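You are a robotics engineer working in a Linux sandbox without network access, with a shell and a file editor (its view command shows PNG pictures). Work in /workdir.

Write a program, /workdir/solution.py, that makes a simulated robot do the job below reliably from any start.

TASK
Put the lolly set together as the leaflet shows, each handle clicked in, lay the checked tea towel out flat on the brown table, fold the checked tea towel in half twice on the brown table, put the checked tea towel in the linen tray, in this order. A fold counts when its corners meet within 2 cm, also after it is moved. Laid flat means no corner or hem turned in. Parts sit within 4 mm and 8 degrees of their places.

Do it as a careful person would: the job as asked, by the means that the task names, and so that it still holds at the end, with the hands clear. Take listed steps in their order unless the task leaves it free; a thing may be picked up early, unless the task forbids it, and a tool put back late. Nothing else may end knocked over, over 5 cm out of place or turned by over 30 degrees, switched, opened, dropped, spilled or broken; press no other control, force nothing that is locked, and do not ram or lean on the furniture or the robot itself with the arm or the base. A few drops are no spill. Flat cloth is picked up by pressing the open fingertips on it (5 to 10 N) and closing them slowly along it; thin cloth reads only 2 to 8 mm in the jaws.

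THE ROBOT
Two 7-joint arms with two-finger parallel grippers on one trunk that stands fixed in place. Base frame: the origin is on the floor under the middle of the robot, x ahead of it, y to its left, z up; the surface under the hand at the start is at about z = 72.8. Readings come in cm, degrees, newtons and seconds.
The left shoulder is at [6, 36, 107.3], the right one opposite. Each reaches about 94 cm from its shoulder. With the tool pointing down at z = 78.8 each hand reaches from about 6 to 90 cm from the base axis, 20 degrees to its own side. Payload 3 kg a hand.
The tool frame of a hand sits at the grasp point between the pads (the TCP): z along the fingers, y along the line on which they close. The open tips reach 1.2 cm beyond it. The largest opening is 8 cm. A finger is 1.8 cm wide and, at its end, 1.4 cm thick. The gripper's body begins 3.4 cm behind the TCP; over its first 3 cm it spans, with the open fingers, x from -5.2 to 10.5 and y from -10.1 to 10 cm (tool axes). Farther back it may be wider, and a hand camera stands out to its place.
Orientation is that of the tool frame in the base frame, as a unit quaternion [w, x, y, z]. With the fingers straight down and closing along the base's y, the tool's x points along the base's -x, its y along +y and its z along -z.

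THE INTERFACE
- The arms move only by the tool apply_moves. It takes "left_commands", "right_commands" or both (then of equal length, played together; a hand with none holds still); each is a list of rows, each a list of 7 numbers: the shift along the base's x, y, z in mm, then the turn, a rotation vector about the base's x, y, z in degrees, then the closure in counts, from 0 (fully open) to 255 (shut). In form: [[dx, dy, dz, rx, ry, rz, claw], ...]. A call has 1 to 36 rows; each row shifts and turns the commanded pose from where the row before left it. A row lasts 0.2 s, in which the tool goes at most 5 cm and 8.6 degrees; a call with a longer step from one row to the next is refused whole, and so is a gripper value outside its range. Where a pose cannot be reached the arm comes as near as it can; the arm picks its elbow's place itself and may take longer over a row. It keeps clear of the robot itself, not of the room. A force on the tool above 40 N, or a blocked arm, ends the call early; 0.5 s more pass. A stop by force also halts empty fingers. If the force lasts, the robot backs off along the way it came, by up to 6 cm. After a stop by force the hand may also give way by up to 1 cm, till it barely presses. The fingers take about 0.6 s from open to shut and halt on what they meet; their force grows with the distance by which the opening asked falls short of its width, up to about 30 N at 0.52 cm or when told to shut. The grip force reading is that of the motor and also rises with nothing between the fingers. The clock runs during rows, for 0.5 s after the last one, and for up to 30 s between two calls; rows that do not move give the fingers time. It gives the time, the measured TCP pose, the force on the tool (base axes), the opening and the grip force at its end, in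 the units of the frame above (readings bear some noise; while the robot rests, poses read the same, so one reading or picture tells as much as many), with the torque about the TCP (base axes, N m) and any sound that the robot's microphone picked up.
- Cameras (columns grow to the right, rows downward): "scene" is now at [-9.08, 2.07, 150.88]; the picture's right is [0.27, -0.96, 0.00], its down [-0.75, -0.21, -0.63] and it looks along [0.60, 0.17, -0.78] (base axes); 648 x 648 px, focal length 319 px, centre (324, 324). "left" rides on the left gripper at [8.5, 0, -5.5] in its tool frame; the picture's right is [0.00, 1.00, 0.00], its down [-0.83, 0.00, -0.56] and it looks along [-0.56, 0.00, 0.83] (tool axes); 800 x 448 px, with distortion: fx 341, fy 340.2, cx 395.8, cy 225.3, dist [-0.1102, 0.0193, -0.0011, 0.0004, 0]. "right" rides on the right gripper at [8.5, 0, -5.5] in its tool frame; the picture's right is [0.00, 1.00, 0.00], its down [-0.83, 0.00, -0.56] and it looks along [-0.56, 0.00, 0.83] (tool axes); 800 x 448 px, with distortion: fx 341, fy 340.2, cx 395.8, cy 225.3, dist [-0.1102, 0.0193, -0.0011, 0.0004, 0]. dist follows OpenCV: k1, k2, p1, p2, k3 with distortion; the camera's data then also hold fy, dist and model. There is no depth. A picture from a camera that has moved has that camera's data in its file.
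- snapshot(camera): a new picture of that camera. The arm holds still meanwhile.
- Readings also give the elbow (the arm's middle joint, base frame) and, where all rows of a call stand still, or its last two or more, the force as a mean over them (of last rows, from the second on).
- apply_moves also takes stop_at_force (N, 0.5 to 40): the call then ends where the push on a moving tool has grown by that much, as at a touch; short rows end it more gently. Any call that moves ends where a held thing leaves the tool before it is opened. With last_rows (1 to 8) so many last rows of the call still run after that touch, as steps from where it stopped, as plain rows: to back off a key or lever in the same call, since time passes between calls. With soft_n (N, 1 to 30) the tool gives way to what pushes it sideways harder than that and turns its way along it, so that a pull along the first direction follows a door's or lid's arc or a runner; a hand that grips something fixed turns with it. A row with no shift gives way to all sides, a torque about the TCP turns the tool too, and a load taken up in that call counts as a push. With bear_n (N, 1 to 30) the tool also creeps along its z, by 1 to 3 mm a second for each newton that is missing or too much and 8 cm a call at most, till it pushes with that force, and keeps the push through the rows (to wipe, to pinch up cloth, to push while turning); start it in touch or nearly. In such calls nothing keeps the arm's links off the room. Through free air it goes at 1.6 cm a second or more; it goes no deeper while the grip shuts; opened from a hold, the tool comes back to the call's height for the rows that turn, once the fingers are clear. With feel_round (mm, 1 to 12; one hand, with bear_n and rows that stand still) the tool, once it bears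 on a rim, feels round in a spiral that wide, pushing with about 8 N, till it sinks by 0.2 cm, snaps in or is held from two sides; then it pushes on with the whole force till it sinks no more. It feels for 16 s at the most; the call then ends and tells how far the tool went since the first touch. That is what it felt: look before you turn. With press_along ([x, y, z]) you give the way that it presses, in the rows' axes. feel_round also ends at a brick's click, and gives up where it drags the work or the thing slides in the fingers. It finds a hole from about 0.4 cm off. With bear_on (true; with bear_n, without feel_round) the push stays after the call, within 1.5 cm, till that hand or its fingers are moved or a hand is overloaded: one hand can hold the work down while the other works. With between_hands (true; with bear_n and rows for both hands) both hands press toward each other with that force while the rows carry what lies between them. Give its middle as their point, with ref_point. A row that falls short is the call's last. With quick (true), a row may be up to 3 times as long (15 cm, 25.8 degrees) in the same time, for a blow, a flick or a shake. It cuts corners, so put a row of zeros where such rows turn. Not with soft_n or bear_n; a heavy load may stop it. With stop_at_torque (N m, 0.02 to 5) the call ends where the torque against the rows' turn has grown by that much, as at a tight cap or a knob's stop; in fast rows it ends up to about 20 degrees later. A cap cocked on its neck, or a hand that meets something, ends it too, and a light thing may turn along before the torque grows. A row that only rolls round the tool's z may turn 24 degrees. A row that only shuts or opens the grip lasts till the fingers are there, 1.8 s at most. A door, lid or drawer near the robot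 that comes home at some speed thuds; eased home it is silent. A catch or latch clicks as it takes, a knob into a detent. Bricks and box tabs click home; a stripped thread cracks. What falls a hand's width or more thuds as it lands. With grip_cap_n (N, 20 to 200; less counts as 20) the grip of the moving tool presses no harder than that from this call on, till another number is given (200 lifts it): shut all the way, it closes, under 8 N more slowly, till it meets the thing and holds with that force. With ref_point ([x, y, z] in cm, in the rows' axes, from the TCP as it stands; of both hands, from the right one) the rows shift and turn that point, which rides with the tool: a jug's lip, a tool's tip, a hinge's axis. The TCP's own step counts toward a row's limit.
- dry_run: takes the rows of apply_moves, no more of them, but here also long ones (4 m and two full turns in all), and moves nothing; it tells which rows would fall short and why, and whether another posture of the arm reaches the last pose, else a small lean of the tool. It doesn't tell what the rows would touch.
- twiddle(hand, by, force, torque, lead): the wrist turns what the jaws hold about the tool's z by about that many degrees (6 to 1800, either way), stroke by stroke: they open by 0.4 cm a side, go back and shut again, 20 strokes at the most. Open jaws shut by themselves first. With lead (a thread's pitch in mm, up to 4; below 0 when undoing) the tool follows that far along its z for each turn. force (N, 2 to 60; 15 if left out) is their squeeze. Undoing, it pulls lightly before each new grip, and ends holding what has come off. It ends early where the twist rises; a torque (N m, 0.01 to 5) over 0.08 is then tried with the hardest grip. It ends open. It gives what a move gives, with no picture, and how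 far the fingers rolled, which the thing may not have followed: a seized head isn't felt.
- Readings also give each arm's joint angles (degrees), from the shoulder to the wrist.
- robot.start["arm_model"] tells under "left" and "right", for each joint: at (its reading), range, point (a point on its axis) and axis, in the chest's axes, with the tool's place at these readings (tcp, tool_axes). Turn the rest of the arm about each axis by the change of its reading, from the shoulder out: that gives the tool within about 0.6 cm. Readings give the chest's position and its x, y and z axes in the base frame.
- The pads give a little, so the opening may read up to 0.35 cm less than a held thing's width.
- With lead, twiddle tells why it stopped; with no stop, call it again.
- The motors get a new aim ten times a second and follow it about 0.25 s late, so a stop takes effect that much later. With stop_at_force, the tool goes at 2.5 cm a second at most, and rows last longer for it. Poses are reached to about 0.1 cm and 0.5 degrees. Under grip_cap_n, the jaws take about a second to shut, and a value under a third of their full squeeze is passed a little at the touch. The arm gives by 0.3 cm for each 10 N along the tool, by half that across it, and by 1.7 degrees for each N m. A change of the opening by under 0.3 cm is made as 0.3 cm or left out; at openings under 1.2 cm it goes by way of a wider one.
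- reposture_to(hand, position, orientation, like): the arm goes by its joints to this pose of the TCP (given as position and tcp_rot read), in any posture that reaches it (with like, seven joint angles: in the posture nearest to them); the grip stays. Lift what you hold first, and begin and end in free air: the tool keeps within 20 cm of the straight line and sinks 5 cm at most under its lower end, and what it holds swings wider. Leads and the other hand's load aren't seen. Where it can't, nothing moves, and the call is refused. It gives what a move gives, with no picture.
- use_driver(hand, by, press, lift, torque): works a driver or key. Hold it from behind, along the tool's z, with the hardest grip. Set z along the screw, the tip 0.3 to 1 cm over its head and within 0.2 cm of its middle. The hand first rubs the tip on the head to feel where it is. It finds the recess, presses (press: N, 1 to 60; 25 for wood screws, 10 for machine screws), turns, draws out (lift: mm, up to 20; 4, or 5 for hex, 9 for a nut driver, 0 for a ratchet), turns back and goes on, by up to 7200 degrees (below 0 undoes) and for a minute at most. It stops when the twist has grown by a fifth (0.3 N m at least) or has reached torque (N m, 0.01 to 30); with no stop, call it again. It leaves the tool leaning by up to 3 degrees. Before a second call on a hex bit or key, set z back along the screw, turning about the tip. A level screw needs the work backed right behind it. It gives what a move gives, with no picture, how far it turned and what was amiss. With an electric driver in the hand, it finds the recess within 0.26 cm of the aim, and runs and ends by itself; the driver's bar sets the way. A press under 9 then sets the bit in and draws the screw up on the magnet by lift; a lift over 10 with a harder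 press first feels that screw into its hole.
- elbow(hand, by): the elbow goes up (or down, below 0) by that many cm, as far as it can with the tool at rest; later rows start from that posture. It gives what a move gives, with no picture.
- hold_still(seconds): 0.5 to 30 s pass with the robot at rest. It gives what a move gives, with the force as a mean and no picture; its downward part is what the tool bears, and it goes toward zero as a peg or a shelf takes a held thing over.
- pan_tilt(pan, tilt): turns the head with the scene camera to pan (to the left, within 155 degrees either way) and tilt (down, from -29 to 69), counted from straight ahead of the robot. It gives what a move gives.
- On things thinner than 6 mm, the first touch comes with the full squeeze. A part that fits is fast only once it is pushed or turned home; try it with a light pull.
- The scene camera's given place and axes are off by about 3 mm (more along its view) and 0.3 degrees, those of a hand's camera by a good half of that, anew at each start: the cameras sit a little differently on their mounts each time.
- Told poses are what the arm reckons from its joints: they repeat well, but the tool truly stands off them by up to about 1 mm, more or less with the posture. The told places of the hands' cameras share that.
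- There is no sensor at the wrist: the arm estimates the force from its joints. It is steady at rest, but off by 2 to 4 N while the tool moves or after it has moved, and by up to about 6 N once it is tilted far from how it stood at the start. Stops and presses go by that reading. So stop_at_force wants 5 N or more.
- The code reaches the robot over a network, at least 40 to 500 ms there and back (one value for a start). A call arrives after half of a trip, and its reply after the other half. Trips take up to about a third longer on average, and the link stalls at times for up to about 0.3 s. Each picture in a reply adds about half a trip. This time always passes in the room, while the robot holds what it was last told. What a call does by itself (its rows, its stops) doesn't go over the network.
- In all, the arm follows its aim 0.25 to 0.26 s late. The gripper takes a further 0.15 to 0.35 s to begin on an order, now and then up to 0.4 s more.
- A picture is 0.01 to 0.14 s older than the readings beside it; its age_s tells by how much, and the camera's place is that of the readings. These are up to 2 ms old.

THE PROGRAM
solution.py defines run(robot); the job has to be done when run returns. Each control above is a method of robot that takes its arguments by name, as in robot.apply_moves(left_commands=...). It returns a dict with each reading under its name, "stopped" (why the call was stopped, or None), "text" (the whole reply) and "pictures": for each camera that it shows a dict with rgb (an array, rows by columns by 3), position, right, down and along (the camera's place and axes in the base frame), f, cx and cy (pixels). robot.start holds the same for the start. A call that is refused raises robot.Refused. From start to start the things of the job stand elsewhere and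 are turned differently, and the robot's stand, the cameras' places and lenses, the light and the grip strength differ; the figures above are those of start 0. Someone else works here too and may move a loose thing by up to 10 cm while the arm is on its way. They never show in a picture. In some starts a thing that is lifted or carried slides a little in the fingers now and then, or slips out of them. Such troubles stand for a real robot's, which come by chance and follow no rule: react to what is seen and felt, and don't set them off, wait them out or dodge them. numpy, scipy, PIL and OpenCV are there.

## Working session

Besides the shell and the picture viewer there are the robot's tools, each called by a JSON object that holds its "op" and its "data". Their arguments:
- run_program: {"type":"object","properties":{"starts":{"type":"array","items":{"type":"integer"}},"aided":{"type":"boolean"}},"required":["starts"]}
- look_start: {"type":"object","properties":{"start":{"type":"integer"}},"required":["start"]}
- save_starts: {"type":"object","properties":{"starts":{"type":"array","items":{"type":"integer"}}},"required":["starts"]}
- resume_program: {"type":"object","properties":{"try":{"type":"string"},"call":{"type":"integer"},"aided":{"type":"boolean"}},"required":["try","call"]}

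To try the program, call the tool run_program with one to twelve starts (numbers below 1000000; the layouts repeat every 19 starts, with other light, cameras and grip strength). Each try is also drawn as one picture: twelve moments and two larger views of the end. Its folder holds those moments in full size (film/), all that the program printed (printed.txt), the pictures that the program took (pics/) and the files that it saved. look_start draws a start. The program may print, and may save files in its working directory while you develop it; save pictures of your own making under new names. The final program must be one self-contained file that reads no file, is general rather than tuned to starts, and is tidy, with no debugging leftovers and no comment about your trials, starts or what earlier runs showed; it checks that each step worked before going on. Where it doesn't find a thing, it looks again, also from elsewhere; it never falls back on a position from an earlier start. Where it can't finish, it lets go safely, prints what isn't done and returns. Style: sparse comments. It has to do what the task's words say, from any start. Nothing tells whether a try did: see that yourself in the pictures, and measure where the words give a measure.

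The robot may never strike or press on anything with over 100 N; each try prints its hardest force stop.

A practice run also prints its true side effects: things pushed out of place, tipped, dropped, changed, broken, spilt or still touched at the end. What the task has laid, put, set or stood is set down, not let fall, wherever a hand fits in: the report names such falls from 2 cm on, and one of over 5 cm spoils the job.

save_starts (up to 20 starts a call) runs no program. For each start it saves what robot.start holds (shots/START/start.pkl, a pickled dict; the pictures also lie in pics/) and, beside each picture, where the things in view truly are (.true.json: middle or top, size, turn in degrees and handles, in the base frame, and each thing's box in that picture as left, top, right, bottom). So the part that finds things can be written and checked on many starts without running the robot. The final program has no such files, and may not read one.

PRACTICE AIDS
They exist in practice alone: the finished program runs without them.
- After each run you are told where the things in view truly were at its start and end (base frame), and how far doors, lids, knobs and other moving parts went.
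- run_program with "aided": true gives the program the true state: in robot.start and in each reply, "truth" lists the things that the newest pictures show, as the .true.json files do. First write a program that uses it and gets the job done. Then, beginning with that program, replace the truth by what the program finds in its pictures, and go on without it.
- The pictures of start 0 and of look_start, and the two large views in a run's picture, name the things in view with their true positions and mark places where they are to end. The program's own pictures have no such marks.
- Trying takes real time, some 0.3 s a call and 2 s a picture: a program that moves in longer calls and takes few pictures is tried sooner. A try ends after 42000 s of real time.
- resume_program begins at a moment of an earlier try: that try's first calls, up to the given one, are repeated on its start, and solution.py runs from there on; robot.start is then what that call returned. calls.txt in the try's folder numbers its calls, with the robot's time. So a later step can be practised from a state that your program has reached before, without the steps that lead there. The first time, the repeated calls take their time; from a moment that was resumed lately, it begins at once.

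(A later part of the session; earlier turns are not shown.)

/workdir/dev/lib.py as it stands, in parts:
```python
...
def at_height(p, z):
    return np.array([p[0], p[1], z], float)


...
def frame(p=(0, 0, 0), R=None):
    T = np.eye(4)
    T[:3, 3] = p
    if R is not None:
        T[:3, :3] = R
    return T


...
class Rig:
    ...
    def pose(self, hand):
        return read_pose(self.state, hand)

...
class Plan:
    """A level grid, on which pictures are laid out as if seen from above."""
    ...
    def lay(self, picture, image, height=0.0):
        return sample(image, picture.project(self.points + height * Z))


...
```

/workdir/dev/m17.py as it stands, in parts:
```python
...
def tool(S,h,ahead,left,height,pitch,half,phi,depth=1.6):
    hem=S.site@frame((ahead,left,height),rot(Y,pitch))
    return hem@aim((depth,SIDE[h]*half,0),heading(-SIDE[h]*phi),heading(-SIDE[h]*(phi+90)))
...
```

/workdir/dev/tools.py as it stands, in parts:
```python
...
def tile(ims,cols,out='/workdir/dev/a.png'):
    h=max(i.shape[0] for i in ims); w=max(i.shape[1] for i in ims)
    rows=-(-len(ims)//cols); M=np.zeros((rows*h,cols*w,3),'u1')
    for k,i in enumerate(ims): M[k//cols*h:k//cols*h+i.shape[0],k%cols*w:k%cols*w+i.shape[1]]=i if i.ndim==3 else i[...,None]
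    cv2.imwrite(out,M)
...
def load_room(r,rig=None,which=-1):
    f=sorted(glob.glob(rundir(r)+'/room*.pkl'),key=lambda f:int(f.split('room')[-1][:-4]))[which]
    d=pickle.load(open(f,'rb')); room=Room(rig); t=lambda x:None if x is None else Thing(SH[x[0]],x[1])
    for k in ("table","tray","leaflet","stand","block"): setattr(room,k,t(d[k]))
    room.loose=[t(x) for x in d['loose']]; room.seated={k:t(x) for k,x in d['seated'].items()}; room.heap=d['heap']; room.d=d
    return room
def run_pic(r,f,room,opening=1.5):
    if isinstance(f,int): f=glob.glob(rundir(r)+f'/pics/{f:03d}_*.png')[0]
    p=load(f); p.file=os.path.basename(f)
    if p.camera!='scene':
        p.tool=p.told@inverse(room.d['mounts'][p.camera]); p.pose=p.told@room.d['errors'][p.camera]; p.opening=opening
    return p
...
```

View /workdir/dev/a.png

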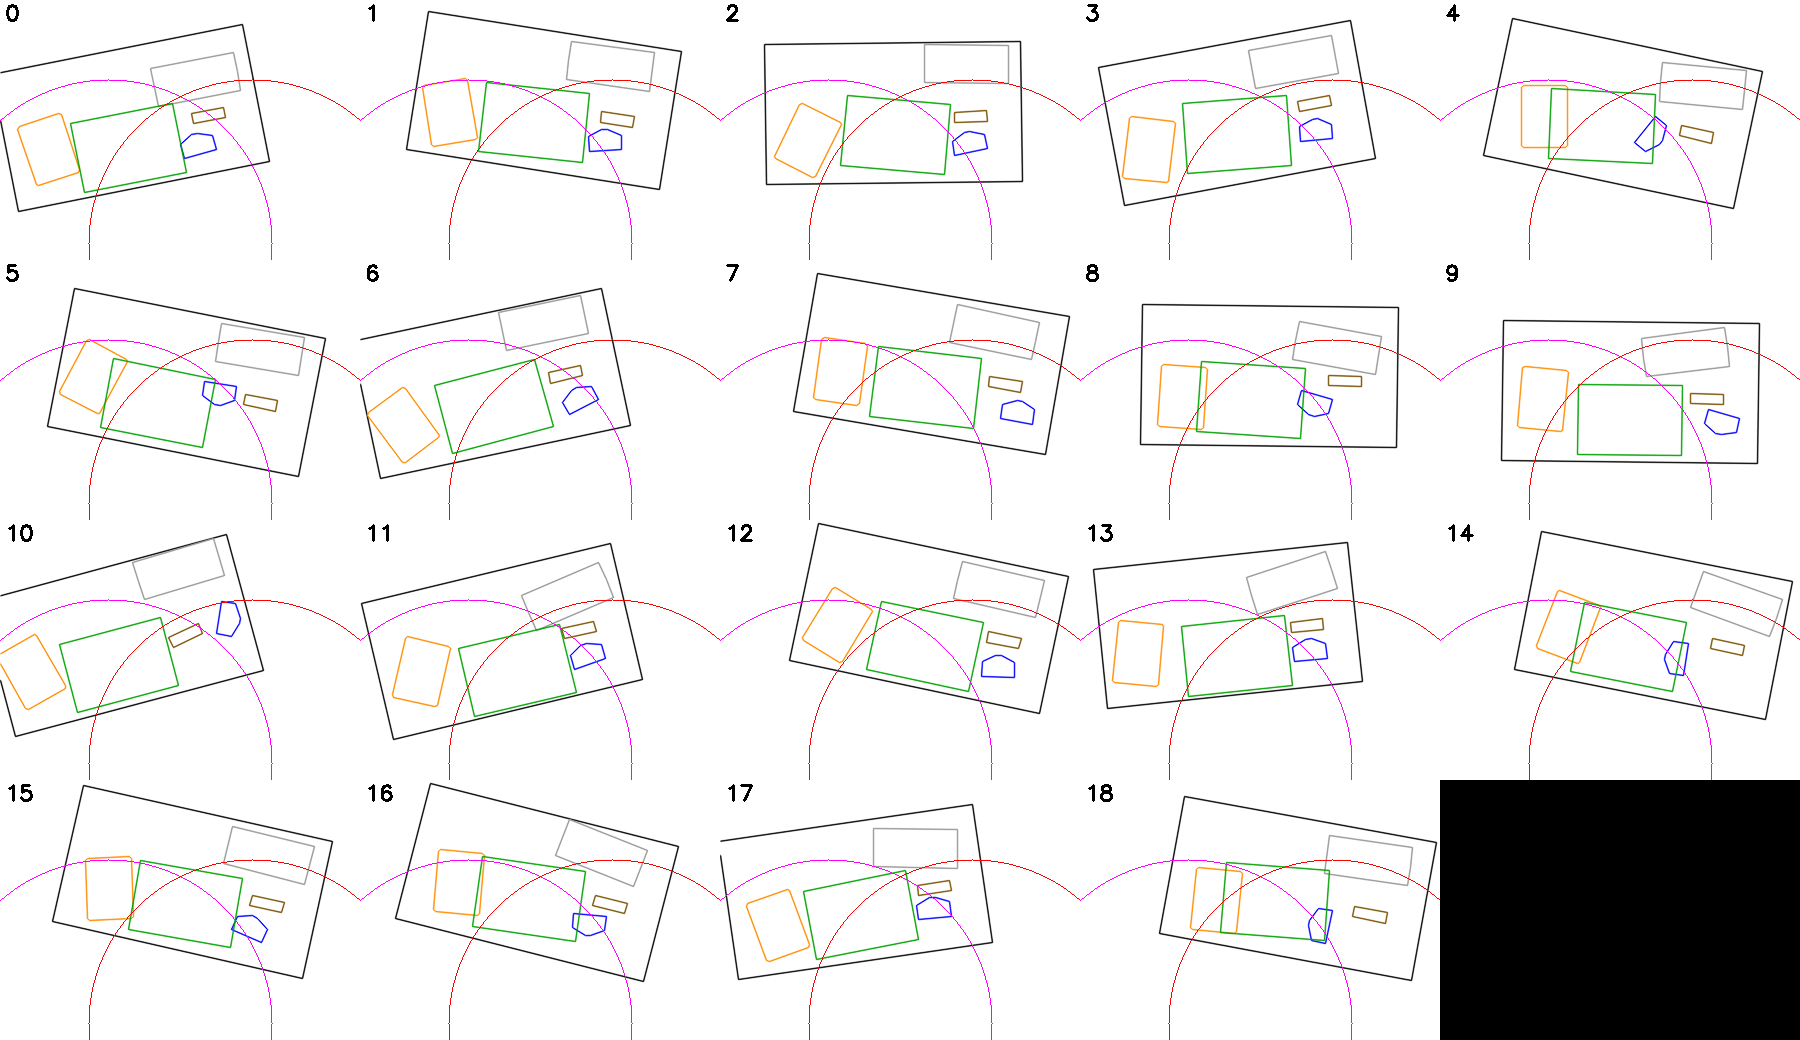

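```bash
cd /workdir/dev && grep -n -A4 "def tightness" ../src/*.py; grep -n -B1 -A22 "^class Plan" ../src/*.py | cut -d- -f3-; grep -n -A32 "^def colour_map" ../src/10_vision.py | cut -d- -f2-; ls ../runs/070_start13/pics | grep png | tr '\n' ' '; cat hm.py z.py; sed -n 50,90p tools.py
```

```text
../src/22_lolly.py:435:def tightness(room, enough):
../src/22_lolly.py-436-    return np.inf if room < 0.12 else 2 * max(1 - room / enough, 0) ** 2
../src/22_lolly.py-437-
../src/22_lolly.py-438-

../src/16_world.py:3:class Plan:
    """A level grid, on which pictures are laid out as if seen from above."""

    def __init__(self, origin, xs, ys, cell):
        self.origin, self.cell, self.corner = origin, cell, np.array([xs[0], ys[0]], float)
        columns, rows = np.meshgrid(np.arange(round((xs[1] - xs[0]) / cell)), np.arange(round((ys[1] - ys[0]) / cell)))
        self.points = self.place(np.stack([columns, rows], -1))

    def place(self, cells):
        flat = np.asarray(cells, float) * self.cell + self.corner
        return apply(self.origin, np.concatenate([flat, np.zeros_like(flat[..., :1])], -1))

    def cells(self, points):
        return (apply(inverse(self.origin), points)[..., :2] - self.corner) / self.cell

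    def lay(self, picture, image, height=0.0):
        return sample(image, picture.project(self.points + height * Z))


def disc(radius):
    size = 2 * max(int(round(radius)), 0) + 1
    return cv2.getStructuringElement(cv2.MORPH_ELLIPSE, (size, size))

30:def colour_map(picture, colour):
    """How much each pixel looks like one of the colours of the job, from 0 to 1."""
    if colour not in picture.cache:
        a, b, light = tints(cv2.GaussianBlur(picture.rgb, (0, 0), 0.6))
        a0, b0, light0 = tints(backdrop(picture.rgb))
        da, db, lighter = a - a0, b - b0, np.log((light + 6) / (light0 + 6))
        grey = ramp((a + b) / (a0 + b0), 0.62, 0.36) * ramp(light, 25, 45)
        deep = ramp(da + db + 0.4 * np.maximum(lighter, 0), 0.28, 0.5) * ramp(da, 0.02, 0.1) * ramp(light, 30, 55)
        washed_out = ramp(lighter, 0.19, 0.29) * ramp(da - 0.35 * db, -0.075, -0.04) * ramp(light, 150, 180)
        picture.cache.update(
            orange=np.maximum(deep, washed_out) * ramp(db - da, -0.08, -0.01),
            blue=ramp(a + b, -0.2, -0.45) * ramp(b, 0.0, -0.12),
            green=ramp(a, 0.05, -0.2) * ramp(b + 0.5 * a, 0.2, 0.4),
            pale=grey * ramp(a + b, -0.6, -0.35) * ramp(b - a, 0.3, 0.18),
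            check=ramp(b - a, 0.12, 0.2) * ramp(a, -0.04, -0.09) * ramp(b + a, 0.25, 0.15) * ramp(b, -0.06, -0.01),
            cloth=grey * ramp(b, -0.2, -0.12) * ramp(b, 0.5, 0.4),
            wood=ramp(db - da, 0.07, 0.13) * ramp(da, 0.12, 0.05) * ramp(db, -0.06, -0.01) * ramp(da, -0.35, -0.25),
            brown=brownness(a, b),
            black=ramp(light, 80, 50))
    return picture.cache[colour]


# ---------------------------------------------------------------- shapes

class Hull:
    """A convex solid."""

    def __init__(self, corners):
        self.corners = np.asarray(corners, float)
        hull = ConvexHull(self.corners)
        self.planes, face = np.unique(hull.equations.round(6), axis=0, return_inverse=True)
        face = face.ravel()
        edges = [(*np.delete(hull.simplices[i], k), face[i], face[j])
551_scene.png 552_scene.png 553_left.png 555_scene.png 557_right.png 563_right.png 565_right.png 567_right.png 569_right.png 571_right.png 573_right.png 575_right.png 578_scene.png 581_scene.png # hm.py cols run:first[:last] ...: montage of hand / scene pictures
from tools import *
ims=[]
for a in sys.argv[2:]:
    r,i,j=(a+':').split(':')[:3]
    for f in sorted(glob.glob(rundir(r)+'/pics/*.png'),key=lambda f:int(os.path.basename(f).split('_')[0]))[int(i):int(j) if j else None]:
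        p=load(f); ims.append(cv2.resize(View(p,(100,0,600,448)).im,(300,224),interpolation=cv2.INTER_AREA) if p.camera!='scene' else around(p,[62,12,80],333,249,.9).im); cv2.putText(ims[-1],os.path.basename(f)[:-4],(4,14),0,.45,(0,255,255))
tile(ims,int(sys.argv[1]))
# z.py cols size run:n[,n..][:x,y,w,h] ...   crops of pictures
from tools import *
ims=[]; W=int(sys.argv[2])
for a in sys.argv[3:]:
    r,ns,b=(a+':').split(':')[:3]
    for n in ns.split(','):
        p=load(glob.glob(rundir(r+'*')+f'/pics/{int(n):03d}_*.png')[0])
        if b or p.camera!='scene':
            box=[int(v) for v in b.split(',')] if b else (200,100,400,320); im=View(p,box,W/box[2]).im
        else: im=around(p,[58,12,73],220,176,W/220).im
        cv2.putText(im,n,(4,14),0,.45,(0,255,255)); ims.append(im)
tile(ims,int(sys.argv[1]))
    for t in things:
        if t is not None: v.dots(v.pic.project(apply(t.pose,t.outline(v.pic,1.5)[0])),c,0)
    return v
SH={s.name:s for s in (MOULD,HANDLE,FUNNEL,STAND,BLOCK,TRAY,LEAFLET,TABLE)}
def rundir(r): return sorted(glob.glob(f'/workdir/runs/{r}'))[-1]
def load_room(r,rig=None,which=-1):
    f=sorted(glob.glob(rundir(r)+'/room*.pkl'),key=lambda f:int(f.split('room')[-1][:-4]))[which]
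    d=pickle.load(open(f,'rb')); room=Room(rig); t=lambda x:None if x is None else Thing(SH[x[0]],x[1])
    for k in ("table","tray","leaflet","stand","block"): setattr(room,k,t(d[k]))
    room.loose=[t(x) for x in d['loose']]; room.seated={k:t(x) for k,x in d['seated'].items()}; room.heap=d['heap']; room.d=d
    return room
def run_pic(r,f,room,opening=1.5):
    if isinstance(f,int): f=glob.glob(rundir(r)+f'/pics/{f:03d}_*.png')[0]
    p=load(f); p.file=os.path.basename(f)
    if p.camera!='scene':
        p.tool=p.told@inverse(room.d['mounts'][p.camera]); p.pose=p.told@room.d['errors'][p.camera]; p.opening=opening
    return p
def survey_pics(r,room):
    fs=sorted(glob.glob(rundir(r)+'/pics/*.png')); k=max(i for i,f in enumerate(fs) if 'scene' in f)
    return run_pic(r,fs[k],room),[run_pic(r,f,room) for f in fs[k+1:]]
class Top:
    def __init__(s,room,k=2.0,loose=False):
        s.k=k; s.im=np.full((int(115*k),int(170*k),3),255,'u1')
        for t,c in [(room.table,(190,210,230)),(room.tray,(60,170,220)),(room.leaflet,(150,150,150)),(room.stand,(220,120,30)),(room.block,(40,110,170))]+[(t,(0,0,255)) for t in room.loose if loose]:
            if t: cv2.fillConvexPoly(s.im,cv2.convexHull(s.px(apply(t.pose,t.shape.corners))),c)
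        for y in (36,-36): cv2.circle(s.im,tuple(map(int,s.px([[6,y]])[0])),int(80*k),(0,160,0),1)
    def px(s,P): P=np.asarray(P,float); return np.round(np.stack([(90-P[:,1])*s.k,(125-P[:,0])*s.k],1)).astype('i4')
    def poly(s,P,c,closed=True): cv2.polylines(s.im,[s.px(P)],closed,c,1)
    def text(s,t): cv2.putText(s.im,str(t),(3,15),0,.5,(0,0,0)); return s.im
def notes(r,kind=None):
    f=open(rundir(r)+'/notes.pkl','rb'); out=[]
    try:
        while 1: out.append(pickle.load(f))
    except EOFError: pass
    fs=sorted(glob.glob(rundir(r)+'/pics/*.png'),key=lambda f:int(os.path.basename(f).split('_')[0]))
    fs=[f for f in fs if not os.path.basename(f).startswith('000')]
    for n in out: n['files']=fs[n['pic']-n.get('n',1):n['pic']]; n['run']=r
    return [n for n in out if kind in (None,n['kind'])]
def watch_views(n,room):
    things=[Thing(SH[a],b) for a,b in n['things']]; views=[]
    for f in n['files']:
```

```bash
cd /workdir/dev && ls ../runs/056_start13/pics ../runs/059_start13/pics | grep -v json | tr '\n' ' '; cat > m18.py <<'E'
from tools import *
room=load_room('070_start13')
ims=[]
for r,n in (('070_start13',557),('070_start13',555)):
    p=run_pic(r,n,room,8)
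    if p.camera=='scene': plan=Plan(room.table.pose,(0,50),(-30,40),0.1)
    else: plan=Plan(frame(at_height(p.tool[:3,3],room.z),room.table.pose[:3,:3]),(-21,21),(-6,24),0.05)
    ims.append(plan.lay(p,p.rgb,0.4)[::-1,:,::-1])
tile(ims,2)
E
python3 m18.py
```

```text
../runs/056_start13/pics: 457_scene.png 458_scene.png 459_left.png 462_scene.png 469_left.png 475_left.png 482_left.png 488_left.png 496_right.png 502_right.png 509_right.png 515_right.png 518_scene.png 520_left.png 528_left.png  ../runs/059_start13/pics: 521_scene.png 522_scene.png 523_left.png 525_scene.png 534_left.png 535_right.png 538_scene.png 540_scene.png 543_left.png 544_right.png 548_scene.png 
```

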